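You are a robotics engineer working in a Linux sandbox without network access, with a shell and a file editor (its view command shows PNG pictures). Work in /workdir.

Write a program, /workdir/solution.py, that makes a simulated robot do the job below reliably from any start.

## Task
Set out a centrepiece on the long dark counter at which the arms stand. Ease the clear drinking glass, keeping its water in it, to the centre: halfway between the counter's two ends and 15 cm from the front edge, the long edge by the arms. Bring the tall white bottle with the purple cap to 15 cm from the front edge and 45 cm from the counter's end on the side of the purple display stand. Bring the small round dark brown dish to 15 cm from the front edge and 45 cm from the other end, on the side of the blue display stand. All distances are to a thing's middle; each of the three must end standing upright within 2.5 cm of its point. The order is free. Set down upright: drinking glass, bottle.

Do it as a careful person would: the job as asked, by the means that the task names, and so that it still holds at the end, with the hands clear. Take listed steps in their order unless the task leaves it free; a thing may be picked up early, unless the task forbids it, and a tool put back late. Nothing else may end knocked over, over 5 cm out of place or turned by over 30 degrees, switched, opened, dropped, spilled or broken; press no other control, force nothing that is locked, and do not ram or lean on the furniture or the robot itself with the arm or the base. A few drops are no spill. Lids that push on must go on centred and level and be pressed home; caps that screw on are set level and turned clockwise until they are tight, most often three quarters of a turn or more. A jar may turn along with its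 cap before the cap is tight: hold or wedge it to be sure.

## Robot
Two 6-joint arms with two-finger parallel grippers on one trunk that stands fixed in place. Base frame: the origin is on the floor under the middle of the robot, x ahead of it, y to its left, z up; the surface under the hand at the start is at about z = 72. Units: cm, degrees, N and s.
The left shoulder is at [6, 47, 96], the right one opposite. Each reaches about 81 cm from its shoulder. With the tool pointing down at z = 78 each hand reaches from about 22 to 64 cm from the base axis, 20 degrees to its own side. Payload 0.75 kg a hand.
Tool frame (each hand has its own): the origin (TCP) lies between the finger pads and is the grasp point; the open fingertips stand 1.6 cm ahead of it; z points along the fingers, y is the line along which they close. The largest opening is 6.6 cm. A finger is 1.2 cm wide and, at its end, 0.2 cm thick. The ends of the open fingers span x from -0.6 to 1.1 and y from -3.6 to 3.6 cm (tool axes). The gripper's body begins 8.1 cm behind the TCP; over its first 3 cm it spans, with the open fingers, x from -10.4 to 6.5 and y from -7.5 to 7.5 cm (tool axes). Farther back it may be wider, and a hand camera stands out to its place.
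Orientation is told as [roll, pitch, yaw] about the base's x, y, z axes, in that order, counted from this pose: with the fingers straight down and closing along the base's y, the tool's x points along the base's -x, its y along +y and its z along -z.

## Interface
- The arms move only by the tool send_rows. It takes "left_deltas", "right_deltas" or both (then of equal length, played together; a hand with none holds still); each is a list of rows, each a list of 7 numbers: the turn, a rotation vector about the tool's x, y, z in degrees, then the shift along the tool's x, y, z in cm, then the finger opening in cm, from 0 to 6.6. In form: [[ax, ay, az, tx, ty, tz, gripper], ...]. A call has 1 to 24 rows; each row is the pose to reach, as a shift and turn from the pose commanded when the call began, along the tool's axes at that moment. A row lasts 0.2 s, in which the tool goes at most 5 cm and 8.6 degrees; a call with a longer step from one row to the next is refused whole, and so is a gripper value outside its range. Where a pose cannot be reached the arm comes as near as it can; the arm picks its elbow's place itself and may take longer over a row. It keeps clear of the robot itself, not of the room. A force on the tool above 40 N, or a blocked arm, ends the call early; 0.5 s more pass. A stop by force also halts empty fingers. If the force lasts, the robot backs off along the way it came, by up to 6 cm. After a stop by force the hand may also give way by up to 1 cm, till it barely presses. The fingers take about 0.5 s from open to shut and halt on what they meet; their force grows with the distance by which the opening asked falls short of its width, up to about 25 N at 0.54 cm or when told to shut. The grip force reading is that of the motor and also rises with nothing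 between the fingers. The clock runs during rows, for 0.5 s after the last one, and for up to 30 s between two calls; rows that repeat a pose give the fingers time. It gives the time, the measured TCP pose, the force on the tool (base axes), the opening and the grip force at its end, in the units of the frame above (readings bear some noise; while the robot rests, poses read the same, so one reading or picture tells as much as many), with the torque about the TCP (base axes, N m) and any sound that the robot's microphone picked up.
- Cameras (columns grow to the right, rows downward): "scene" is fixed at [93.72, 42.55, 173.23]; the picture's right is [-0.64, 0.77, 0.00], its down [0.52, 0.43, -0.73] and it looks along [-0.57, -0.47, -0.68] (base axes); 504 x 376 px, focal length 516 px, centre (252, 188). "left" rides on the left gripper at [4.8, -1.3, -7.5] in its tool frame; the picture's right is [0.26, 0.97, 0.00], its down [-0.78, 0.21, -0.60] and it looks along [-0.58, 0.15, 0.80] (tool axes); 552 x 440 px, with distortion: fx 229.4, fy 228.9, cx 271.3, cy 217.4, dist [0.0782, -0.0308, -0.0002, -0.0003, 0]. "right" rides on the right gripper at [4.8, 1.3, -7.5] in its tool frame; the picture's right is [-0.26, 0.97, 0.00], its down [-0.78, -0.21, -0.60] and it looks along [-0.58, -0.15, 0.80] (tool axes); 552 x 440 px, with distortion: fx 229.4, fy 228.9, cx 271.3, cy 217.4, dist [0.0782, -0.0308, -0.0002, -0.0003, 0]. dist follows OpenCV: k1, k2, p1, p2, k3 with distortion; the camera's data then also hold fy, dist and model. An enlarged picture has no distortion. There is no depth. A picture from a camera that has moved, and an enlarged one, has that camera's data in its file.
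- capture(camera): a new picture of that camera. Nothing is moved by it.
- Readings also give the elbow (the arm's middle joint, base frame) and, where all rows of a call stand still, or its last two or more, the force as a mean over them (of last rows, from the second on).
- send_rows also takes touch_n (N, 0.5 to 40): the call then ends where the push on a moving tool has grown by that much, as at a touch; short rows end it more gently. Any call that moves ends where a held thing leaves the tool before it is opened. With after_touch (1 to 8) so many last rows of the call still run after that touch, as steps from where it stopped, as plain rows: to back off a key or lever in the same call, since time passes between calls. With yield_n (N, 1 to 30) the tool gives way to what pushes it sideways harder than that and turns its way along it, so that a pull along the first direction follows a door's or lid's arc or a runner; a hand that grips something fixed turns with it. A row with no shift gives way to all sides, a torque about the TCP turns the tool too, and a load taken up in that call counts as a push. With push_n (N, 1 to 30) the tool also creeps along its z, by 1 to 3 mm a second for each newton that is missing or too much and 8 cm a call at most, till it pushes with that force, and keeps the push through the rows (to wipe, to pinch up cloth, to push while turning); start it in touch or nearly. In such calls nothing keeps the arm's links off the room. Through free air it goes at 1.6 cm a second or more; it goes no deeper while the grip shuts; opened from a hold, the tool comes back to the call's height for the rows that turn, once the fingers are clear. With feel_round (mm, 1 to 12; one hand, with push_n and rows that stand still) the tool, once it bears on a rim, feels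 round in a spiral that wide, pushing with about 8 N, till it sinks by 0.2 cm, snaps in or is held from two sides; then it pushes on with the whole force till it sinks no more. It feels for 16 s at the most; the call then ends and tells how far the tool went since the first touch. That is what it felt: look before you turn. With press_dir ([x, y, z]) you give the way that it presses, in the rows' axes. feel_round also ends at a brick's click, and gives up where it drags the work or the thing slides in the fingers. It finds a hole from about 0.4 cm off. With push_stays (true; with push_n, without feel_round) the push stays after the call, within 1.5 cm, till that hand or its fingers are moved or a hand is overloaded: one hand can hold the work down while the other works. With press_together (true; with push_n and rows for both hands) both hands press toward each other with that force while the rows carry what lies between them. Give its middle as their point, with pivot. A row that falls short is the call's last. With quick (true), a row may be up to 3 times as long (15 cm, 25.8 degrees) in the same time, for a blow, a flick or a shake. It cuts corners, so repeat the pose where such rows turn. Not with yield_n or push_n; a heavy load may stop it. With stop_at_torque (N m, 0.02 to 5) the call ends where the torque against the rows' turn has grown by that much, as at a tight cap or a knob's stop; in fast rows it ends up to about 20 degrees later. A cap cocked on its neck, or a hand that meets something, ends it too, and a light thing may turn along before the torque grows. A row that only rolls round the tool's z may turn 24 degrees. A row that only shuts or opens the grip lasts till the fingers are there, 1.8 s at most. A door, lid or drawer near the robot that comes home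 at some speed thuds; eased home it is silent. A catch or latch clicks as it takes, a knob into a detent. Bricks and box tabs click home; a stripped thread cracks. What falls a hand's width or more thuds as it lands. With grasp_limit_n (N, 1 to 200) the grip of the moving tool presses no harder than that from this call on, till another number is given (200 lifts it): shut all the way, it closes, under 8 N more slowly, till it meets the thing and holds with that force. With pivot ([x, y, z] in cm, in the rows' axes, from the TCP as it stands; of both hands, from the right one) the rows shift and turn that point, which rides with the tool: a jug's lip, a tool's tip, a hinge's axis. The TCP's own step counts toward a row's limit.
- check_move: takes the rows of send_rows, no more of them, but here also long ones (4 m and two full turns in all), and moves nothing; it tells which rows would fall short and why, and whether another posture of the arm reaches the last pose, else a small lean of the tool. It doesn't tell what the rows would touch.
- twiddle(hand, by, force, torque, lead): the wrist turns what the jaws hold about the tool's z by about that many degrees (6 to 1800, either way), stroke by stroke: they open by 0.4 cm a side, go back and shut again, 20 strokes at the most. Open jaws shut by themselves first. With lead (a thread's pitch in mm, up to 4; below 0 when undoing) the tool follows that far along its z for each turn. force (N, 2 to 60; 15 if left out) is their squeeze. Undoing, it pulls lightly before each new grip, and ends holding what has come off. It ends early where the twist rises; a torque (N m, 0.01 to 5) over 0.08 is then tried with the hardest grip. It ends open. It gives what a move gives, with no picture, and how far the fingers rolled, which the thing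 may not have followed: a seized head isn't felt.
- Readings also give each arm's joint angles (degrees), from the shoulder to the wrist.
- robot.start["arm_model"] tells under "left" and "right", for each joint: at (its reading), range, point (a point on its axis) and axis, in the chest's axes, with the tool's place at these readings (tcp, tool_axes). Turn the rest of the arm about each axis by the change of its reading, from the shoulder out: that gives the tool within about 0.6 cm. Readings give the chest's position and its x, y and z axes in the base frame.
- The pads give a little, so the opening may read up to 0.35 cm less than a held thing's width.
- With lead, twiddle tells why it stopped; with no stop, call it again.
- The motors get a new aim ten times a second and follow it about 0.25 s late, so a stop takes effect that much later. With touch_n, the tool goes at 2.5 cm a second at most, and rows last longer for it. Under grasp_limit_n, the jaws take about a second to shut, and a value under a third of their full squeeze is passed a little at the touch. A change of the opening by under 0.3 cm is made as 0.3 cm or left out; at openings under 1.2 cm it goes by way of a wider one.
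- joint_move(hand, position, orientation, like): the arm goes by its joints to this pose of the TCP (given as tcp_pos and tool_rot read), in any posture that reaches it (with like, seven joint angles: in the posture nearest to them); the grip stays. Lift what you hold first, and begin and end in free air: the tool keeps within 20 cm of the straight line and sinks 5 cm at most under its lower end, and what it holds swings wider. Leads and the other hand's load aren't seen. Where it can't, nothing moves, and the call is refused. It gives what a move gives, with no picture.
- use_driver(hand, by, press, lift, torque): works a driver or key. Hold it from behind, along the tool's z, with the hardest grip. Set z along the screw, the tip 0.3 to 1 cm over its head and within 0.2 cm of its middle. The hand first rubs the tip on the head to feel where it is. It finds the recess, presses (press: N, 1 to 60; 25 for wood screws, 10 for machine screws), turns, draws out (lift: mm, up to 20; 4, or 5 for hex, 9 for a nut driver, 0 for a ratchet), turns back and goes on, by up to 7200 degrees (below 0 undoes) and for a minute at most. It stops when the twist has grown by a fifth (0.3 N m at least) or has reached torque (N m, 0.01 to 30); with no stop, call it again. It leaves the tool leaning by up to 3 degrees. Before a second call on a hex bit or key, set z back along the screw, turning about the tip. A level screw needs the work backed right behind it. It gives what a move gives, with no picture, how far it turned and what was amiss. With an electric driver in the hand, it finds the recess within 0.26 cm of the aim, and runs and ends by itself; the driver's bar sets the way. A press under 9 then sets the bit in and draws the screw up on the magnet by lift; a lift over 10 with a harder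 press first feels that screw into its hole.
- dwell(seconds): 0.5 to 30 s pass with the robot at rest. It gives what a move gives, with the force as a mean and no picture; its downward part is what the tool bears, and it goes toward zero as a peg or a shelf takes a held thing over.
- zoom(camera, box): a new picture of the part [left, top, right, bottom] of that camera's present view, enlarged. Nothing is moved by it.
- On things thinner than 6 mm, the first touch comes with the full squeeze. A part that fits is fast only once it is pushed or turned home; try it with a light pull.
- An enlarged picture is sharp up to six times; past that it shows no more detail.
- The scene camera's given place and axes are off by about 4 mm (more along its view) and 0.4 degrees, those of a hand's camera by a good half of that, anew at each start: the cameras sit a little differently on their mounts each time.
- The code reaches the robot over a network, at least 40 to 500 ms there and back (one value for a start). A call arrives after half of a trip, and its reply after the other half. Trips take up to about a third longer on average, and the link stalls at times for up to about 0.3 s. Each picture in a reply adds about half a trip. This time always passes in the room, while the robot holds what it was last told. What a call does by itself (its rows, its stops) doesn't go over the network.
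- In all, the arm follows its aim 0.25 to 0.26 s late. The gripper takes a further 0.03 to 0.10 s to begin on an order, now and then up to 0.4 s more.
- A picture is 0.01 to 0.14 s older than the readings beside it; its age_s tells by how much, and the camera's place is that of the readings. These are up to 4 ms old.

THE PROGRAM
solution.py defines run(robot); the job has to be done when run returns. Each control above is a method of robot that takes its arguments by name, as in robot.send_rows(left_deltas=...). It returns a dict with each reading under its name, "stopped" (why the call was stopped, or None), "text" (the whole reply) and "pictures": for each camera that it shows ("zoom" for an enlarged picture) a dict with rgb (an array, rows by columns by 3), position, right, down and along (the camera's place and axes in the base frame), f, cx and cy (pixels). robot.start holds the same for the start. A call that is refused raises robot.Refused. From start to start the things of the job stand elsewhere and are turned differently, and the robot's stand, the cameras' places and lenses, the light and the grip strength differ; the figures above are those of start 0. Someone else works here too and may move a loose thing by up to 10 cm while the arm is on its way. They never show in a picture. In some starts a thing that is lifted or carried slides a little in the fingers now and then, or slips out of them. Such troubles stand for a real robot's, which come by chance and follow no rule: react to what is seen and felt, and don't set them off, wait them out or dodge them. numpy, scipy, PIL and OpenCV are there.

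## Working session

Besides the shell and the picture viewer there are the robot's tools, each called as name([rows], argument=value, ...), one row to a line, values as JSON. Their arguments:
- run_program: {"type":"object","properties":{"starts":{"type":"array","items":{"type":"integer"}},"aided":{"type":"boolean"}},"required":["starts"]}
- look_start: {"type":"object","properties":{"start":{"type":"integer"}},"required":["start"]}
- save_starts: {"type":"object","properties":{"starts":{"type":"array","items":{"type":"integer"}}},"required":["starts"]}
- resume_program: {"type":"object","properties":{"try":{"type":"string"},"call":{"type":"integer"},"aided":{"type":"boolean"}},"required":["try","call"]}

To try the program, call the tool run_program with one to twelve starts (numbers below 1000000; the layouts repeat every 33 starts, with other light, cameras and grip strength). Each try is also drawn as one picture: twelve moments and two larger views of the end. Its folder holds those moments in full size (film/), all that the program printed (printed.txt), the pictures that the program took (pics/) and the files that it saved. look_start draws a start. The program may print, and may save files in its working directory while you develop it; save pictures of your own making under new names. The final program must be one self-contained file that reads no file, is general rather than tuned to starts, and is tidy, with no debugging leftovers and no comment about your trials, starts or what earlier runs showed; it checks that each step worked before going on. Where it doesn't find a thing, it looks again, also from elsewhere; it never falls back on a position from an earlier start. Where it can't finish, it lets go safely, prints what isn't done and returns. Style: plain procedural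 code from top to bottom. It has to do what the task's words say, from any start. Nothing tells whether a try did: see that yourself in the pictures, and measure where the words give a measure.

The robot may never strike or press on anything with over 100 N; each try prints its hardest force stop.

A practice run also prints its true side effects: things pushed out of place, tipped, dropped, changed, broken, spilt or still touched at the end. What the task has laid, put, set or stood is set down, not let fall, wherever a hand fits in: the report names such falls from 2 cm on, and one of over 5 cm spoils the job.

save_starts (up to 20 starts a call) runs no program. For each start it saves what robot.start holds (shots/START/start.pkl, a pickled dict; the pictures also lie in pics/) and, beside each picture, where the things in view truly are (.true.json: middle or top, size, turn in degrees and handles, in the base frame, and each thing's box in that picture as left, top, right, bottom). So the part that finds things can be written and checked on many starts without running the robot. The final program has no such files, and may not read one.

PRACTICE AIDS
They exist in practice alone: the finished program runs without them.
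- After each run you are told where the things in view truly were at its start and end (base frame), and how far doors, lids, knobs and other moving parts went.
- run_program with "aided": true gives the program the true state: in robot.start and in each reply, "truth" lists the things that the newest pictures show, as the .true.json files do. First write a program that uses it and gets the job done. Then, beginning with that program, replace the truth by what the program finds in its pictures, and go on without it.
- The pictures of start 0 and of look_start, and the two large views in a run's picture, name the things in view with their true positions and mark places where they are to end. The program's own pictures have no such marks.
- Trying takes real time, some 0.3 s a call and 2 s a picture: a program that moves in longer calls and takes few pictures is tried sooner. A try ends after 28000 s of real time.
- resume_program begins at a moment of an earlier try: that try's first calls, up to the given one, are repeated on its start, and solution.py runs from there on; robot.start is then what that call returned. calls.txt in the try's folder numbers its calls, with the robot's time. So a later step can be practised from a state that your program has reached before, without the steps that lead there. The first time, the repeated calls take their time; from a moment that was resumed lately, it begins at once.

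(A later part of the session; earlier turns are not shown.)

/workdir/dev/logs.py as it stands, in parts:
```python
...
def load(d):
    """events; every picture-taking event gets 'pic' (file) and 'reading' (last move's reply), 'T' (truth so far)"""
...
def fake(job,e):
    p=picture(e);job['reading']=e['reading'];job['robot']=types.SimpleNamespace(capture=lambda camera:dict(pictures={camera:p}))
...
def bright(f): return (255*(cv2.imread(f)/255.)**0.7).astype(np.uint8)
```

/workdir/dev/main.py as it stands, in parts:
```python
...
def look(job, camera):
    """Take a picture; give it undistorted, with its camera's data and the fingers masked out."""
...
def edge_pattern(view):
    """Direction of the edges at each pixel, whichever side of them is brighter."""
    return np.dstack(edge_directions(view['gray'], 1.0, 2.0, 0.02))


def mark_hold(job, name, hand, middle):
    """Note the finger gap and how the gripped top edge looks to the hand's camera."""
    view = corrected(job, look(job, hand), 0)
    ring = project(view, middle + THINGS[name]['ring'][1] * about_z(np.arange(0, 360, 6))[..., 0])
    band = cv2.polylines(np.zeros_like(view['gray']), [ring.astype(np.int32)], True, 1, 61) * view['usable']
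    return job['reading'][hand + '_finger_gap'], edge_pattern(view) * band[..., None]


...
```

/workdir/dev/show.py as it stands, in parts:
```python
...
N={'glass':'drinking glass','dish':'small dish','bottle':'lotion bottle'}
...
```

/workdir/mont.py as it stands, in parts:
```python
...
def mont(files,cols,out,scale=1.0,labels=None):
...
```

```bash
cd /workdir/dev; cat footer.py; echo ------; cat logs.py; echo ------; cat summ.py; echo ------; cat show.py; ls; ls /workdir
```

```text
# ================= development logging (not part of the final program)
import pickle as _pickle, time as _time, traceback as _tb, types as _types
_LOG = []
_STATE = dict(n=0, job=None)
def _wrap_fn(name, keep):
    f = globals()[name]
    def g(*a, **k):
        t = _time.process_time(); n0 = _STATE['n']
        if isinstance(a[0], dict) and 'robot' in a[0]: _STATE['job'] = a[0]
        _LOG.append(dict(kind='enter', fn=name, n=n0))
        if name in ('mark_hold', 'let_go'): _STATE['marked'] = name == 'mark_hold'
        r = f(*a, **k)
        _LOG.append(dict(kind='fn', fn=name, n0=n0, n=_STATE['n'], cpu=_time.process_time() - t, data=keep(a, r)))
        return r
    globals()[name] = g
for _n, _k in dict(
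    measure_counter=lambda a, r: dict(ok=r, **{k: a[0].get(k) for k in ('edges', 'counter_axes', 'skew')}),
    find_things=lambda a, r: dict(r), find_goals=lambda a, r: r, find_clutter=lambda a, r: r,
    sight=lambda a, r: (a[1], a[2], a[3], r), next_move=lambda a, r: r, still_held=lambda a, r: r, mark_hold=lambda a, r: a[3],
    choose_hold=lambda a, r: (a[1], r and (r[0], *_STATE['hold'][2:4], _STATE['hold'][4]), a[2], r and r[1]), approach=lambda a, r: (a[1], r), carry=lambda a, r: (a[1], r), let_go=lambda a, r: a[1],
    survey=lambda a, r: len(r)).items():
    _wrap_fn(_n, _k)
_run = run
_hp = hold_pose
def hold_pose(name, hand, place, side, tilt, swing):
    if np.isscalar(side):
        h = _STATE.get('hold')
        _STATE['hold'] = (name, hand, side, tilt, np.array([swing if place is None or np.allclose(place, _STATE['job']['places'][name]) else h[4][0], swing]))
    return _hp(name, hand, place, side, tilt, swing)
def run(robot):
    aided = 'truth' in robot.start
    def call(name):
        def f(**k):
            r = getattr(robot, name)(**k); _STATE['n'] += 1
            e = dict(kind='call', call=name, n=_STATE['n'], args=k, reply={a: b for a, b in r.items() if a not in ('pictures', 'text')})
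            job = _STATE['job']
            if aided and name == 'send_rows' and job and len([x for x in k if x.endswith('deltas')]) == 1:
                hand = [x for x in k if x.endswith('deltas')][0][:-7]
                if r[hand + '_tcp_pos'][2] < 102 and not (job['holds'][hand] and _STATE.get('marked')):
                    e['truth'] = robot.capture(camera=hand)['truth']; _STATE['n'] += 1
            _LOG.append(e)
            return r
        return f
    proxy = _types.SimpleNamespace(start=robot.start, Refused=robot.Refused, **{n: call(n) for n in ('send_rows', 'capture', 'check_move', 'dwell', 'zoom')})
    _LOG.append(dict(kind='start', reply={a: b for a, b in robot.start.items() if a not in ('pictures', 'text')}))
    try:
        _run(proxy)
    except Exception:
        _tb.print_exc()
    finally:
        _pickle.dump(_LOG, open('log.pkl', 'wb'))
------
import pickle,glob,json,types,numpy as np,cv2
from show import th,N
def load(d):
    """events; every picture-taking event gets 'pic' (file) and 'reading' (last move's reply), 'T' (truth so far)"""
    d=sorted(glob.glob('../runs/*'+d))[-1]
    L=pickle.load(open(d+'/log.pkl','rb'))
    F=sorted((f for f in glob.glob(d+'/pics/*.png') if '/000_' not in f),key=lambda f:int(f.split('/')[-1].split('_')[0]))
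    it=iter(F);reading=L[0]['reply'];T={};name=None
    for e in L:
        for t in (e.get('truth'),e.get('reply',{}).get('truth')): T={**T,**th(t)}
        if e['kind']=='fn' and e['fn']=='next_move' and e['data']: name=e['data'][0]
        if e['kind']=='call':
            if e['call']=='send_rows': reading=e['reply']
            if e['call'] in('capture','zoom') or 'truth' in e: e['pic']=next(it,None)
        e['reading']=reading;e['T']=T;e['name']=name
    return L
def picture(e):
    p=json.load(open(e['pic'][:-3]+'json'));p['rgb']=cv2.imread(e['pic'])[:,:,::-1].copy();return p
def cam(e): return e['pic'].split('_')[-1][:-4]
def fake(job,e):
    p=picture(e);job['reading']=e['reading'];job['robot']=types.SimpleNamespace(capture=lambda camera:dict(pictures={camera:p}))
def view(m,job,e):
    fake(job,e);return m.look(job,cam(e))
def bright(f): return (255*(cv2.imread(f)/255.)**0.7).astype(np.uint8)
------
import pickle,sys,glob,numpy as np
from show import th,N
np.set_printoptions(precision=1,suppress=True,linewidth=220)
for d in sorted(glob.glob('../runs/'+sys.argv[1]+'*')):
    L=pickle.load(open(d+'/log.pkl','rb'));T={};out=[];name=None
    for e in L:
        for t in (e.get('truth'),e.get('reply',{}).get('truth')): T.update(th(t))
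        if e['kind']=='fn':
            if e['fn']=='next_move': name=e['data'][0];out.append('|'+name)
            if e['fn']=='choose_hold': out.append('nohold' if e['data'][1] is None else '%s%+d t%d s%d/%d'%(e['data'][1][0][0],*e['data'][1][1:3],*e['data'][1][3][[0,-1]]))
            if e['fn']=='approach' and e['data'][1] is None: out.append('LOST@%d'%e['n'])
            if e['fn']=='carry' and not e['data'][1]: out.append('SLIP@%d'%e['n'])
            if e['fn']=='find_things':
                if len(e['data'])<3: out.append('MISSING@%d'%e['n'])
                for k,p in e['data'].items():
                    if N[k] in T and np.linalg.norm(p-T[N[k]]['centre'][:2])>1.5: out.append('WRONG %s %.1f@%d'%(k,np.linalg.norm(p-T[N[k]]['centre'][:2]),e['n']))
        if e['kind']=='call' and e['reply'].get('stopped'): out.append('STOP@%d'%e['n'])
    s=''
    if 'table top' in T:
        t=T['table top']['top'];xf=round(t[0]-35.7)
        s=' '.join('%s %s'%(k[0],np.array(T[N[k]]['centre'][:2])-[xf+15,t[1]+o]) for k,o in(('bottle',17),('glass',0),('dish',-17)))
    print(d[8:],s,' '.join(out))
------
import pickle,sys,glob,numpy as np
np.set_printoptions(precision=2,suppress=True,linewidth=220)
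N={'glass':'drinking glass','dish':'small dish','bottle':'lotion bottle'}
def th(t): return {} if t is None else {x['name']:x for x in (t['things'] if isinstance(t,dict) else t)}
def show(d,only=None,lo=0,hi=9999):
    L=pickle.load(open(d+'/log.pkl','rb'));name=None;n=0
    for e in L:
        n=e.get('n',n)
        if e['kind']=='fn' and e['fn']=='next_move': name=e['data'][0]
        if not(lo<=n<=hi) or (only and name!=only): continue
        if e['kind']=='fn' and e['fn'] not in('survey','find_path','find_clutter'): print('  #',e['fn'],str(e['data']).replace('array','').replace('np.float64','').replace('\n','')[:230])
        if e['kind']=='call' and e['call']=='send_rows':
            hs=[k[:-7] for k in e['args'] if k.endswith('deltas')]
            if len(hs)>1: continue
            h=hs[0];r=e['reply'];t=th(e.get('truth')).get(N.get(name))
            print(e['n'],r['time_s'],h[0],r[h+'_tcp_pos'],r[h+'_tool_rot'],'F',np.round(r[h+'_force']).astype(int),'gap',r[h+'_finger_gap'],'push' if 'push_n' in e['args'] else '',r['stopped'] or '',(t['centre'],t['tilt'],t['foot_top_z'][0]) if t else '')
if __name__=='__main__':
    d=sorted(glob.glob('../runs/*'+sys.argv[1]))[-1]
    a=sys.argv[2:]
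    if a and a[0].isdigit(): show(d,None,int(a[0]),int(a[1]))
    else: show(d,*a)
adj.py
all005.pkl
base.py
cover.py
e1.py
e2.py
e3.py
ev1.py
fd1.py
footer.py
glob1.py
glob2.py
glob3.py
ih1.py
ih2.py
logs.py
main.py
main_v1.py
moved.py
off1.py
plan1.py
reg.py
reg2.py
ring.py
ring2.py
sfm.py
show.py
stat1.py
summ.py
vis.py
vis0.py
dev
mont.py
pics
runs
shots
solution.py
start0
tt.py
v
```

```bash
cd /workdir/dev; sed -n 315,480p main.py
```

```text
    def residuals(unknown, scale):
        miss = pixel_errors(unknown)
        size = (miss ** 2).sum(1, keepdims=True) + 1e-9
        miss *= 4 * np.sqrt(np.log1p(size / scale ** 2) / size * (count / (count + 100))[:, None])
        return np.r_[miss.ravel(), (unknown[:4] - EDGE_MIDDLE) / 30, unknown[4] / 3, unknown[5:11] / 2.5,
                     (unknown[11:].reshape(-1, 6) / np.repeat([0.45, 0.25], 3)).ravel()]

    rough = np.array([on_counter(views[index], two).mean(0) @ OUTWARD[e] for index, e, two in zip(source, edge, pixels)])
    unknown = np.zeros(11 + 6 * len(views))
    unknown[:4] = [np.median(np.repeat(rough[edge == e], count[edge == e])) for e in range(4)]
    for scale in (12, 5, 2, 1):
        unknown = least_squares(residuals, unknown, args=(scale,), max_nfev=30).x
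    job['edges'], job['counter_axes'] = unknown[:4], about_z(unknown[4])[:2, :2]
    job['skew'] = dict(zip(SIDE, unknown[5:11].reshape(2, 3)))
    agreeing = np.abs(pixel_errors(unknown)).max(1) < 1.5
    return all(len(set(source[agreeing & (edge == e)])) >= 2 for e in (0, 2, 3))


def inside_edges(job, places):
    """How far places lie inside the front, back, left and right edge of the dark top."""
    return job['edges'] - places @ job['counter_axes'] @ OUTWARD.T


def counter_grid(job, cell):
    """A grid over the counter, as far back as the arms reach."""
    front, _, left, right = job['edges']
    return grid_between((-front, -right), (76, left), cell)


def find_goals(job, views):
    """The three points; the bottle's lies toward the purple stand, the dish's toward the blue one."""
    front, back, left, right = job['edges']
    behind = grid_between((back, -right), (back + 40, left), 1.0)
    purple, blue = [sum(from_above(view, coloured(view, hue, 20) * view['usable'], behind, TOP) for view in views).sum(0)
                    for hue in (280, 195)]
    across = np.arange(len(purple))
    ends = [left - FROM_END, FROM_END - right]
    if purple @ across * blue.sum() < blue @ across * purple.sum():
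        ends.reverse()
    along = dict(bottle=ends[0], glass=(left - right) / 2, dish=ends[1])
    return {name: job['counter_axes'] @ [FROM_FRONT - front, y] for name, y in along.items()}


def find_clutter(job, views):
    """Distance from each cell to the nearest patch of the dark top that something else stands on."""
    grid = counter_grid(job, 1.0)
    places, bare, seen = cells(grid), 0, 0
    for view in views:
        odd = (np.abs(view['gray'] - counter_tone(view)) > 0.6) | (view['hsv'][..., 1] > 0.28)
        usable = from_above(view, view['usable'], grid, TOP) > 0.99
        seen += usable
        bare += usable & (from_above(view, odd.astype(np.float32), grid, TOP) < 0.1)
    clutter = (seen >= 3) & (bare < 0.2 * seen) & (inside_edges(job, places).min(-1) > 1.5)
    for name, place in job['places'].items():
        clutter &= norm(places - place, axis=-1) > THINGS[name]['radius'] + 3
    return cv2.distanceTransform((~clutter).astype(np.uint8), cv2.DIST_L2, 5)


# ---------------------------------------------------------------- the things

def edge_directions(gray, sharpness, width, faint):
    """Cosine and sine of twice the direction of the edges, fading out for slopes below faint."""
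    dx, dy = np.gradient(cv2.GaussianBlur(gray, (0, 0), sharpness))
    straight, slanted, energy = [cv2.GaussianBlur(part, (0, 0), width)
                                 for part in (dx * dx - dy * dy, 2 * dx * dy, dx * dx + dy * dy)]
    return np.array([straight, slanted]) / (energy + faint ** 2)


def padded_grid(grid, radius):
    corner, shape, cell = grid
    pad = int(radius / cell) + 3
    return pad, (corner - pad * cell, (shape[0] + 2 * pad, shape[1] + 2 * pad), cell)


def ring_match(view, grid, z, radius, width):
    """How evenly edges follow a level circle round each cell, and what share of that circle is in view."""
    _, shape, cell = grid
    pad, wide = padded_grid(grid, radius)
    usable = from_above(view, view['usable'], wide, z)
    straight, slanted = usable * edge_directions(from_above(view, view['gray'], wide, z), 0.8, width / cell, 0.08 * cell)
    match, seen = np.zeros((2, 8) + shape, np.float32)
    for k, angle in enumerate(np.arange(64) * np.pi / 32):
        row, column = pad + round(radius / cell * np.cos(angle)), pad + round(radius / cell * np.sin(angle))
        cut = np.s_[row:row + shape[0], column:column + shape[1]]
        match[k // 8] += straight[cut] * float(np.cos(2 * angle)) + slanted[cut] * float(np.sin(2 * angle))
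        seen[k // 8] += usable[cut]
    total = seen.sum(0) + 1e-3
    mean = match.sum(0) / total
    unevenness = np.sqrt(((match / (seen + 1e-3) - mean) ** 2 * seen).sum(0) / total)
    return mean - 0.7 * unevenness, total / 64


def band_mean(view, image, grid, z, inner, outer):
    """Mean of the image over a level ring-shaped band round each cell."""
    pad, wide = padded_grid(grid, outer)
    distance = grid[2] * norm(np.indices((2 * pad + 1,) * 2) - pad, axis=0)
    band = ((distance >= inner) & (distance <= outer)).astype(np.float32)
    total, weight = [cv2.filter2D(from_above(view, part, wide, z), -1, band)[pad:-pad, pad:-pad]
                     for part in (image * view['usable'], view['usable'])]
    return total / (np.abs(weight) + 1e-2)


def likeness(view, name, grid):
    """How much the view looks as if the thing stood upright at each cell, and how much of it would show."""
    z, radius = THINGS[name]['ring']
    if name == 'bottle':
        purple = coloured(view, 250, 22)
        white = ramp(view['gray'] - counter_tone(view), 0.2, 0.5) * ramp(view['hsv'][..., 1], 0.25, 0.15)
        cap = band_mean(view, purple, grid, z - 0.8, 0, 1.5) * (1 - band_mean(view, purple, grid, z - 0.8, 3.5, 5))
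        body = 1 - band_mean(view, 1 - white, grid, z - 8, 0, 3)
        return cap * (0.3 + 0.7 * body), from_above(view, view['usable'], grid, z)
    match, share = ring_match(view, grid, z, radius, 0.15)
    if name == 'glass':
        water, water_share = ring_match(view, grid, *WATER_RING, 0.15)
        return 0.65 * match + 0.35 * water * water_share, share
    dark = band_mean(view, ramp(view['gray'] - counter_tone(view), 0.1, -0.2), grid, z, 1.5, 3)
    return match * (0.4 + 0.6 * dark), share


def outline(view, name, place):
    """Mask of the pixels that the thing covers."""
    thing = THINGS[name]
    rim = place + thing['radius'] * about_z(np.arange(0, 360, 30))[:, :2, 0]
    corners = project(view, np.vstack([np.c_[rim, np.full(len(rim), z)] for z in (TOP, thing['ring'][0] - 4)]))
    mask = np.zeros_like(view['gray'])
    return cv2.fillConvexPoly(mask, cv2.convexHull(corners.astype(np.int32)), 1) if np.abs(corners).max() < 5000 else mask


def fit_ring(view, name, guess, span, heights=(0,)):
    """Score and middle of the best match for the thing's top edge near a guess, at heights along the line of sight."""
    radius, fits = THINGS[name]['ring'][1], []
    for up in heights:
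        middle = guess + (guess - view['place']) * up / (guess[2] - view['place'][2])
        grid = grid_between(middle[:2] - span, middle[:2] + span, radius / 40)
        score, share = ring_match(view, grid, middle[2], radius, radius / 35)
        score *= ramp(share, 0.2, 0.5)
        fits.append((score.max() - 0.05 * up ** 2, *cells(grid).reshape(-1, 2)[score.argmax()], middle[2]))
    score, *middle = max(fits)
    return score, np.array(middle)


def find_things(job, views):
    """Middles of the things that the views agree on. Steep views that the bottle doesn't block count most."""
    grid = counter_grid(job, 0.2)
    places, tolerance = cells(grid), cv2.getStructuringElement(cv2.MORPH_ELLIPSE, (7, 7))
    found = {}
    for name, thing in THINGS.items():
        z, total, weights = thing['ring'][0], 0, []
        for view in views:
            score, share = likeness(view, name, grid)
            slant = norm(places - view['place'][:2], axis=2) / (view['place'][2] - min(z, 85))
            weight = ramp(share, 0.5, 0.8) * ramp(slant, 1.6, 0.9)
            if 'bottle' in found:
                weight *= 1 - from_above(view, outline(view, 'bottle', found['bottle']), grid, z)
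            total += cv2.dilate(score * (weight > 0), tolerance) * weight
            weights.append(weight.astype(np.float32))
        score = cv2.GaussianBlur(total / (sum(weights) + 1), (0, 0), 2)
        for place in found.values():
            score[norm(places - place, axis=2) < 5.5] = 0
        best = np.unravel_index(score.argmax(), score.shape)
        if score[best] > thing['sure']:
            found[name] = places[best]
    return found
```

```bash
cd /workdir/dev; python summ.py 008; cat ih2.py; cat ../mont.py
```

```text
008_start0 b [ 0.4 -0.2] g [1.1 0.5] d [0.6 0. ] |bottle l+1 t25 s0/0 |glass r-1 t12 s0/0 |dish r-1 t8 s0/0 LOST@182 |dish r-1 t8 s0/0
008_start14 b [ 0.4 -0.1] g [0.5 1.4] d [0.5 0.3] |dish r+1 t8 s0/0 |glass r+1 t12 s10/10 |bottle l+1 t25 s0/0
008_start18 b [0.  0.5] g [ 0.4 -0.4] d [-0.1 -0.6] |glass r-1 t12 s-10/-10 SLIP@54 |glass r-1 t12 s-10/-10 SLIP@97 |glass r-1 t12 s-10/-10 SLIP@144 |glass r-1 t12 s-10/-10 |bottle l+1 t25 s-30/-10 MISSING@284 |dish r-1 t0 s-70/-10
008_start2 b [0. 0.] g [1.  0.8] d [0.3 0. ] |glass r+1 t24 s10/30 SLIP@49 |glass r+1 t24 s10/30 |bottle l+1 t25 s0/0 |dish r-1 t8 s-50/-10 SLIP@243
008_start8 b [ 0.3 -0.4] g [0.9 0.6] d [ 0.4 -0.2] |dish r-1 t8 s0/0 LOST@40 |dish r+1 t8 s-10/-10 |glass r-1 t12 s0/0 SLIP@140 |glass r-1 t12 s0/0 SLIP@187 |glass r-1 t12 s0/0 SLIP@232 |glass r-1 t12 s0/0 SLIP@285 |glass r-1 t12 s0/0 SLIP@332 |glass r-1 t12 s0/0 SLIP@389 |glass r-1 t12 s0/0 SLIP@434 |glass r-1 t12 s0/0 |bottle l+1 t25 s0/0
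008_start9 b [-0.1  0.6] g [0.1 1. ] d [0.7 0.1] |glass r+1 t12 s0/0 |bottle l+1 t25 s0/0 |bottle l+1 t25 s0/0 |bottle l+1 t25 s0/0 |dish r-1 t16 s70/10 LOST@267 |dish r-1 t8 s90/10
from logs import *
import main as m,sys
sys.path.insert(0,'..')
from mont import mont
np.set_printoptions(precision=2,suppress=True,linewidth=200)
def field(gray,w=2.0,g0=0.02):
    dx,dy=np.gradient(cv2.GaussianBlur(gray,(0,0),1.0))
    a,b,e=[cv2.GaussianBlur(p,(0,0),w) for p in (dx*dx-dy*dy,2*dx*dy,dx*dx+dy*dy)]
    return np.dstack([a,b])/(e+g0**2)[...,None]
def band(view,mid,radius):
    ring=mid+radius*m.about_z(np.arange(0,360,6))[:,:,0]
    mask=cv2.polylines(np.zeros_like(view['gray']),[m.project(view,ring).astype(np.int32)],True,1,41)
    return mask*view['usable']
def shift(ref,mask,now,R=30):
    t=(ref*mask[...,None])
    c=cv2.matchTemplate(np.pad(now,((R,R),(R,R),(0,0))),t,cv2.TM_CCORR)/(t**2).sum()
    i=np.unravel_index(c.argmax(),c.shape)
    return c.max(),np.hypot(i[0]-R,i[1]-R)
ims=[]
for d in sorted(glob.glob('../runs/'+sys.argv[1]+'*')):
    L=load(d[8:]);job={};seen={}
    for i,e in enumerate(L):
        if e['kind']!='fn': continue
        if e['fn']=='measure_counter': job.update(e['data'])
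        if e['fn']=='choose_hold' and e['data'][1]: name=e['data'][0];hand,side,tilt,sw=e['data'][1]
        if e['fn']=='carry':
            seen[name]=seen.get(name,0)+1
            if seen[name]>1: continue
            C=[c for c in L if c.get('pic') and c['call']=='send_rows' and c['n']<=e['n']];k=len([c for c in C if c['n']<=e['n0']])
            v=m.corrected(job,view(m,job,C[k+1]));tcp,ax=m.true_pose(job,hand);t=m.THINGS[name]
            g=tcp-side*t['grip'][1]*ax[:,1]+[0,0,t['ring'][0]-t['grip'][0]]
            mask=band(v,g,t['ring'][1]);ref=field(v['gray'])
            im=np.clip(255*(np.exp(v['gray'])/255)**.7,0,255).astype(np.uint8);ims.append(np.dstack([im,im,np.where(mask>0,np.minimum(im,195)+60,im)])[:330])
            sc=[shift(ref,mask,field(view(m,job,c)['gray'])) for c in [C[k-1]]+C[k+2:]]
            print(d[12:],name,side,int(mask.sum()),' '.join('%d/%d'%(100*x,y) for x,y in sc))
mont(ims,7,'../v/z.png',0.45)
import sys,cv2,numpy as np
def mont(files,cols,out,scale=1.0,labels=None):
    ims=[cv2.imread(f) if isinstance(f,str) else f for f in files]
    h=max(i.shape[0] for i in ims); w=max(i.shape[1] for i in ims)
    rows=(len(ims)+cols-1)//cols
    M=np.zeros((rows*h,cols*w,3),np.uint8)
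    for k,i in enumerate(ims):
        i=i.copy()
        if labels: cv2.putText(i,str(labels[k]),(5,20),0,0.6,(0,255,255),2)
        M[k//cols*h:k//cols*h+i.shape[0],k%cols*w:k%cols*w+i.shape[1]]=i
    if scale!=1: M=cv2.resize(M,None,fx=scale,fy=scale,interpolation=cv2.INTER_AREA if scale<1 else cv2.INTER_CUBIC)
    cv2.imwrite(out,M)
```

```bash
cd /workdir/dev; cat > ih3.py <<'EOF'
from logs import *
import main as m,sys
sys.path.insert(0,'..')
from mont import mont
np.set_printoptions(precision=2,suppress=True,linewidth=220)
ims=[];labs=[]
for d in sorted(glob.glob('../runs/'+sys.argv[1]+'*')):
    L=load(d[8:]);job={};last=None
    for i,e in enumerate(L):
        if e['kind']=='call' and e['call']=='capture': last=e
        if e['kind']!='fn': continue
        if e['fn']=='measure_counter': job.update(e['data'])
        if e['fn']=='choose_hold' and e['data'][1]: name=e['data'][0];hand,side,tilt,sw=e['data'][1]
        if e['fn']=='mark_hold':
            fake(job,last);mark=m.mark_hold(job,name,hand,e['data']);row=[];first=last
            t=last['T'].get(N[name]);ref=np.array(last['reading'][hand+'_tcp_pos'])[2]-t['centre'][2] if t else 0
        if e['fn']=='still_held':
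            fake(job,last);gap,pattern=mark
            padded = np.pad(m.edge_pattern(m.look(job, hand)), ((50, 50), (3, 3), (0, 0)))
            match = cv2.matchTemplate(padded, pattern, cv2.TM_CCORR).max(1) / (pattern ** 2).sum()
            t=last['T'].get(N[name])
            row.append('%d/%d/g%.2f[z%.1f t%s]'%(100*match.max(),match.argmax()-50,last['reading'][hand+'_finger_gap']-gap,t['foot_top_z'][0]-72,t['tilt']) if t else '')
        if e['fn']=='carry':
            print(d[12:],e['n'],name,side,tilt,e['data'][1],' '.join(row))
            if not e['data'][1]: ims+=[bright(first['pic']),bright(last['pic'])];labs+=[d[12:]+' %d'%first['n'],last['n']]
if ims: mont(ims[:16],4,'../v/z.png',0.7,labs)
EOF
python ih3.py 008
```

```text
start0 66 bottle 1 25 True 89/2/g0.00[z0.5 t1] 93/1/g0.00[z1.0 t1] 61/-1/g0.00[z2.6 t1] 51/-1/g0.00[z2.7 t2] 56/-1/g0.00[z2.6 t1] 57/0/g0.00[z1.7 t1] 59/1/g0.00[z1.9 t1] 60/0/g0.00[z1.5 t1] 60/1/g0.00[z0.6 t1]
start0 151 glass -1 12 True 87/-6/g0.00[z0.3 t2] 79/-7/g-0.01[z1.6 t3] 81/-7/g-0.01[z2.4 t5] 78/-9/g0.00[z1.6 t3] 77/-8/g0.00[z1.7 t3] 76/-8/g0.00[z1.7 t3] 74/-8/g0.00[z1.6 t3] 67/-10/g0.00[z1.6 t3] 67/-10/g0.00[z1.6 t3] 70/-10/g0.00[z1.7 t3] 75/-8/g0.00[z1.8 t3] 78/-9/g0.00[z1.6 t3] 79/-8/g0.00[z1.5 t3] 79/-7/g0.00[z0.9 t3] 77/-10/g0.00[z1.0 t2] 78/-9/g0.00[z1.8 t3] 78/-8/g0.00[z2.2 t4] 79/-8/g0.00[z2.8 t5] 77/-9/g0.00[z1.9 t3] 79/-9/g0.00[z1.7 t3] 79/-10/g0.00[z1.8 t3] 80/-9/g0.00[z1.1 t3] 80/-10/g0.00[z0.7 t4]
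start0 237 dish -1 8 True 98/0/g-0.01[z1.2 t1] 97/-1/g-0.01[z2.1 t0] 93/-1/g-0.01[z2.7 t2] 95/-1/g-0.01[z2.0 t0] 96/-1/g-0.01[z2.0 t1] 96/-1/g-0.01[z1.9 t1] 97/-1/g-0.01[z2.0 t0] 96/-1/g-0.01[z2.2 t1] 97/-1/g-0.01[z1.4 t1] 97/-1/g-0.01[z0.7 t1]
start14 65 dish 1 8 True 97/1/g0.00[z0.0 t1] 93/1/g0.00[z2.0 t1] 97/0/g0.00[z2.1 t1] 84/1/g0.00[z2.0 t1] 84/1/g0.00[z1.9 t1] 82/0/g0.00[z2.0 t1] 81/0/g0.00[z1.8 t2] 82/0/g0.00[z0.9 t2]
start14 140 glass 1 12 True 90/-1/g0.00[z0.0 t1] 88/-1/g0.00[z0.6 t1] 81/-3/g0.00[z2.2 t1] 74/-2/g0.00[z1.8 t1] 71/-1/g0.00[z2.0 t1] 70/-3/g0.00[z1.8 t1] 68/-2/g0.00[z1.9 t1] 75/-3/g0.00[z1.8 t1] 67/-3/g0.00[z1.9 t2] 66/-3/g0.00[z1.9 t1] 69/-2/g0.00[z2.4 t2] 68/-1/g0.00[z2.3 t2] 66/-1/g0.00[z1.3 t1] 62/-2/g0.00[z1.0 t1] 64/-2/g0.00[z1.8 t1] 67/-1/g0.00[z1.8 t1] 68/-2/g0.00[z1.7 t2] 68/-2/g0.00[z1.6 t3]
start14 196 bottle 1 25 True 95/0/g0.00[z0.9 t1] 91/-2/g0.00[z1.7 t0] 80/0/g-0.02[z0.7 t1] 75/-2/g-0.02[z2.1 t1] 77/-2/g-0.02[z2.0 t1] 66/-1/g-0.02[z1.9 t0] 60/-1/g-0.02[z2.0 t0] 63/-2/g-0.02[z1.7 t1] 63/-2/g-0.02[z1.3 t1]
start18 54 glass -1 12 False 88/-2/g0.00[z0.1 t2] 87/-2/g0.00[z1.7 t0] 52/-29/g0.05[z1.5 t3]
start18 97 glass -1 12 False 72/-7/g0.00[z0.0 t0] 67/-14/g-0.02[z1.0 t2]
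start18 144 glass -1 12 False 85/-4/g0.00[z0.0 t1] 82/-6/g0.00[z1.5 t1] 79/-7/g0.00[z3.5 t4] 81/-12/g0.00[z1.7 t2]
start18 203 glass -1 12 True 94/-6/g0.00[z0.0 t0] 93/-7/g0.00[z1.3 t1] 90/-10/g0.00[z2.9 t3] 90/-9/g0.02[z2.6 t3] 91/-9/g0.02[z1.6 t2] 88/-10/g0.02[z1.8 t2] 88/-10/g0.02[z1.6 t2] 85/-10/g0.02[z1.7 t2] 85/-11/g0.02[z1.3 t2] 85/-11/g0.02[z0.4 t2]
start18 261 bottle 1 25 True 77/2/g0.00[z0.5 t2] 92/-1/g0.00[z2.0 t0] 57/-1/g0.00[z2.2 t1] 53/0/g0.00[z2.3 t1] 52/0/g0.00[z2.1 t0] 51/0/g0.00[z1.9 t0] 57/0/g0.00[z2.0 t0] 59/-1/g0.00[z2.1 t0] 55/-2/g0.00[z1.7 t1] 60/-1/g0.00[z0.6 t0]
start18 331 dish -1 0 True 85/0/g0.00[z0.3 t2] 87/-1/g0.00[z1.8 t1] 95/-1/g0.03[z2.0 t2] 92/0/g0.00[z2.5 t2] 89/0/g0.00[z2.3 t3] 88/0/g0.00[z1.8 t2] 86/0/g0.00[z1.1 t2] 88/0/g0.00[z0.3 t2]
start2 49 glass 1 24 False 71/-24/g0.09[z0.0 t0]
start2 130 glass 1 24 True 89/2/g0.00[z0.2 t3] 84/1/g0.00[z2.0 t1] 76/1/g0.00[z3.1 t2] 76/1/g0.00[z2.1 t1] 73/1/g0.00[z1.9 t1] 72/0/g0.00[z1.9 t1] 71/0/g0.00[z1.9 t1] 73/1/g0.00[z2.0 t1] 75/1/g0.00[z1.9 t1] 80/2/g0.00[z2.1 t1] 78/0/g0.00[z2.0 t1] 74/0/g0.00[z2.2 t1] 71/0/g0.00[z2.0 t1] 74/1/g0.00[z2.1 t1] 73/0/g0.00[z2.2 t1] 70/0/g0.00[z2.2 t1] 66/0/g0.00[z0.3 t1] 62/0/g0.00[z1.5 t1] 63/0/g0.00[z2.3 t1] 62/0/g0.00[z2.4 t2] 63/0/g0.00[z2.3 t3]
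start2 194 bottle 1 25 True 88/1/g0.00[z0.3 t2] 92/0/g0.00[z1.9 t1] 73/0/g0.00[z2.9 t2] 59/0/g0.00[z2.0 t1] 57/0/g0.00[z2.0 t1] 65/-1/g0.00[z2.1 t1] 71/0/g0.00[z1.9 t1] 62/0/g0.00[z2.0 t1] 63/0/g0.00[z2.0 t1] 58/0/g0.00[z1.9 t1] 44/0/g0.00[z1.9 t1] 45/0/g0.00[z1.6 t1] 40/0/g0.00[z0.7 t1]
start2 243 dish -1 8 False 93/1/g0.00[z0.0 t2] 94/0/g0.00[z1.8 t1] 92/0/g0.00[z2.4 t1] 92/0/g0.00[z1.9 t1] 59/-5/g0.30[z1.9 t0]
start8 97 dish 1 8 True 98/1/g0.00[z1.1 t1] 97/1/g0.00[z1.9 t1] 96/1/g0.00[z2.2 t2] 93/1/g0.00[z2.3 t2] 93/1/g0.00[z1.9 t1] 93/1/g0.00[z2.0 t2] 89/1/g0.00[z1.9 t1] 88/1/g0.00[z1.7 t2] 86/1/g0.00[z1.8 t1] 88/1/g0.00[z1.2 t1] 89/1/g0.00[z0.6 t2]
start8 140 glass -1 12 False 89/-7/g0.00[z0.2 t2] 63/-38/g0.03[z-0.2 t4]
start8 187 glass -1 12 False 85/-9/g0.00[z0.2 t2] 84/-9/g0.00[z1.7 t2] 80/-9/g0.00[z1.8 t3] 55/-28/g0.36[z-0.1 t5]
start8 232 glass -1 12 False 87/-11/g0.00[z0.2 t1] 83/-10/g0.00[z1.6 t2] 83/-12/g0.00[z1.8 t3]
start8 285 glass -1 12 False 93/1/g0.00[z0.2 t3] 95/1/g0.00[z1.9 t2] 94/1/g0.00[z2.2 t2] 90/1/g0.00[z2.0 t1] 89/1/g0.00[z2.0 t1] 86/1/g0.00[z2.3 t2] 77/-17/g-0.04[z1.4 t2]
start8 332 glass -1 12 False 92/2/g0.00[z0.2 t3] 90/2/g0.00[z2.0 t1] 84/2/g0.00[z3.0 t3] 67/-31/g0.23[z-0.2 t3]
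start8 389 glass -1 12 False 93/0/g-0.04[z-0.1 t2] 86/-7/g-0.07[z1.6 t2] 79/-9/g-0.14[z2.6 t5] 83/-9/g-0.14[z1.6 t3] 83/-9/g-0.14[z1.5 t2] 83/-9/g-0.14[z1.4 t2] 81/-9/g-0.14[z1.6 t2] 76/-10/g-0.14[z1.4 t3] 74/-24/g-0.14[z0.9 t2]
start8 434 glass -1 12 False 96/0/g0.00[z0.0 t1] 96/0/g0.00[z1.1 t1] 60/-36/g-0.04[z-0.2 t5]
start8 493 glass -1 12 True 94/2/g-0.04[z0.0 t2] 95/2/g-0.04[z1.1 t1] 88/2/g-0.04[z2.1 t1] 87/2/g-0.04[z2.2 t1] 87/1/g-0.04[z2.4 t1] 88/1/g-0.04[z2.4 t1] 85/1/g-0.04[z1.4 t1] 84/1/g-0.04[z1.8 t1] 85/1/g-0.04[z2.1 t1] 85/1/g-0.04[z0.9 t1]
start8 549 bottle 1 25 True 66/1/g0.00[z0.3 t2] 93/-2/g0.00[z1.9 t1] 63/-2/g0.00[z2.5 t1] 54/-2/g0.00[z2.4 t1] 57/-2/g0.00[z1.9 t1] 61/-2/g0.00[z2.1 t1] 60/-3/g0.00[z1.9 t1] 58/-3/g0.00[z1.5 t1] 59/-2/g0.00[z0.6 t1]
start9 80 glass 1 12 True 82/-5/g0.00[z-0.1 t2] 82/-7/g0.00[z1.4 t3] 72/-8/g0.00[z2.0 t3] 73/-6/g0.00[z1.6 t3] 77/-7/g0.00[z1.6 t3] 74/-7/g0.00[z1.6 t3] 71/-6/g0.00[z1.6 t3] 70/-6/g0.00[z2.0 t4] 71/-5/g0.00[z2.0 t3] 72/-5/g0.00[z1.6 t3] 73/-6/g0.00[z1.4 t3] 72/-6/g0.00[z1.5 t3] 72/-7/g0.00[z1.5 t3] 73/-7/g0.00[z1.6 t3] 73/-7/g0.00[z1.0 t4] 74/-7/g0.00[z0.1 t3]
start9 138 bottle 1 25 True 84/2/g0.00[z0.5 t1] 79/-2/g0.00[z2.1 t1] 52/-2/g0.00[z2.6 t2] 62/-1/g0.00[z1.9 t1] 54/-1/g0.00[z1.9 t1] 54/-1/g0.00[z2.0 t0] 50/-1/g0.00[z2.0 t1] 45/-1/g0.00[z1.9 t1] 47/-1/g0.00[z1.4 t1] 45/-1/g0.00[z0.8 t1]
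start9 186 bottle 1 25 True 81/1/g0.00[z0.4 t1] 90/-2/g0.00[z1.5 t1] 59/-2/g0.00[z2.4 t2] 61/-2/g0.00[z1.6 t2] 62/-2/g0.00[z1.4 t2]
start9 236 bottle 1 25 True 81/2/g0.00[z0.3 t2] 94/0/g0.00[z1.4 t1] 77/-2/g0.00[z2.4 t1] 73/-1/g0.00[z1.9 t0] 72/-1/g0.00[z1.8 t1] 71/-1/g0.00[z1.6 t1]
start9 328 dish -1 8 True 85/0/g0.00[z1.3 t3] 84/0/g0.00[z1.9 t2] 85/0/g0.00[z2.1 t2] 85/-1/g0.00[z2.4 t1] 82/0/g0.00[z1.9 t1] 79/-1/g0.00[z2.1 t1] 75/-1/g0.00[z2.0 t2] 75/-1/g0.00[z1.9 t1] 71/-1/g0.00[z2.0 t1] 71/-1/g0.00[z2.0 t1] 73/-1/g0.00[z2.0 t1] 75/-1/g0.00[z1.2 t1] 74/-1/g0.00[z0.7 t1]
```

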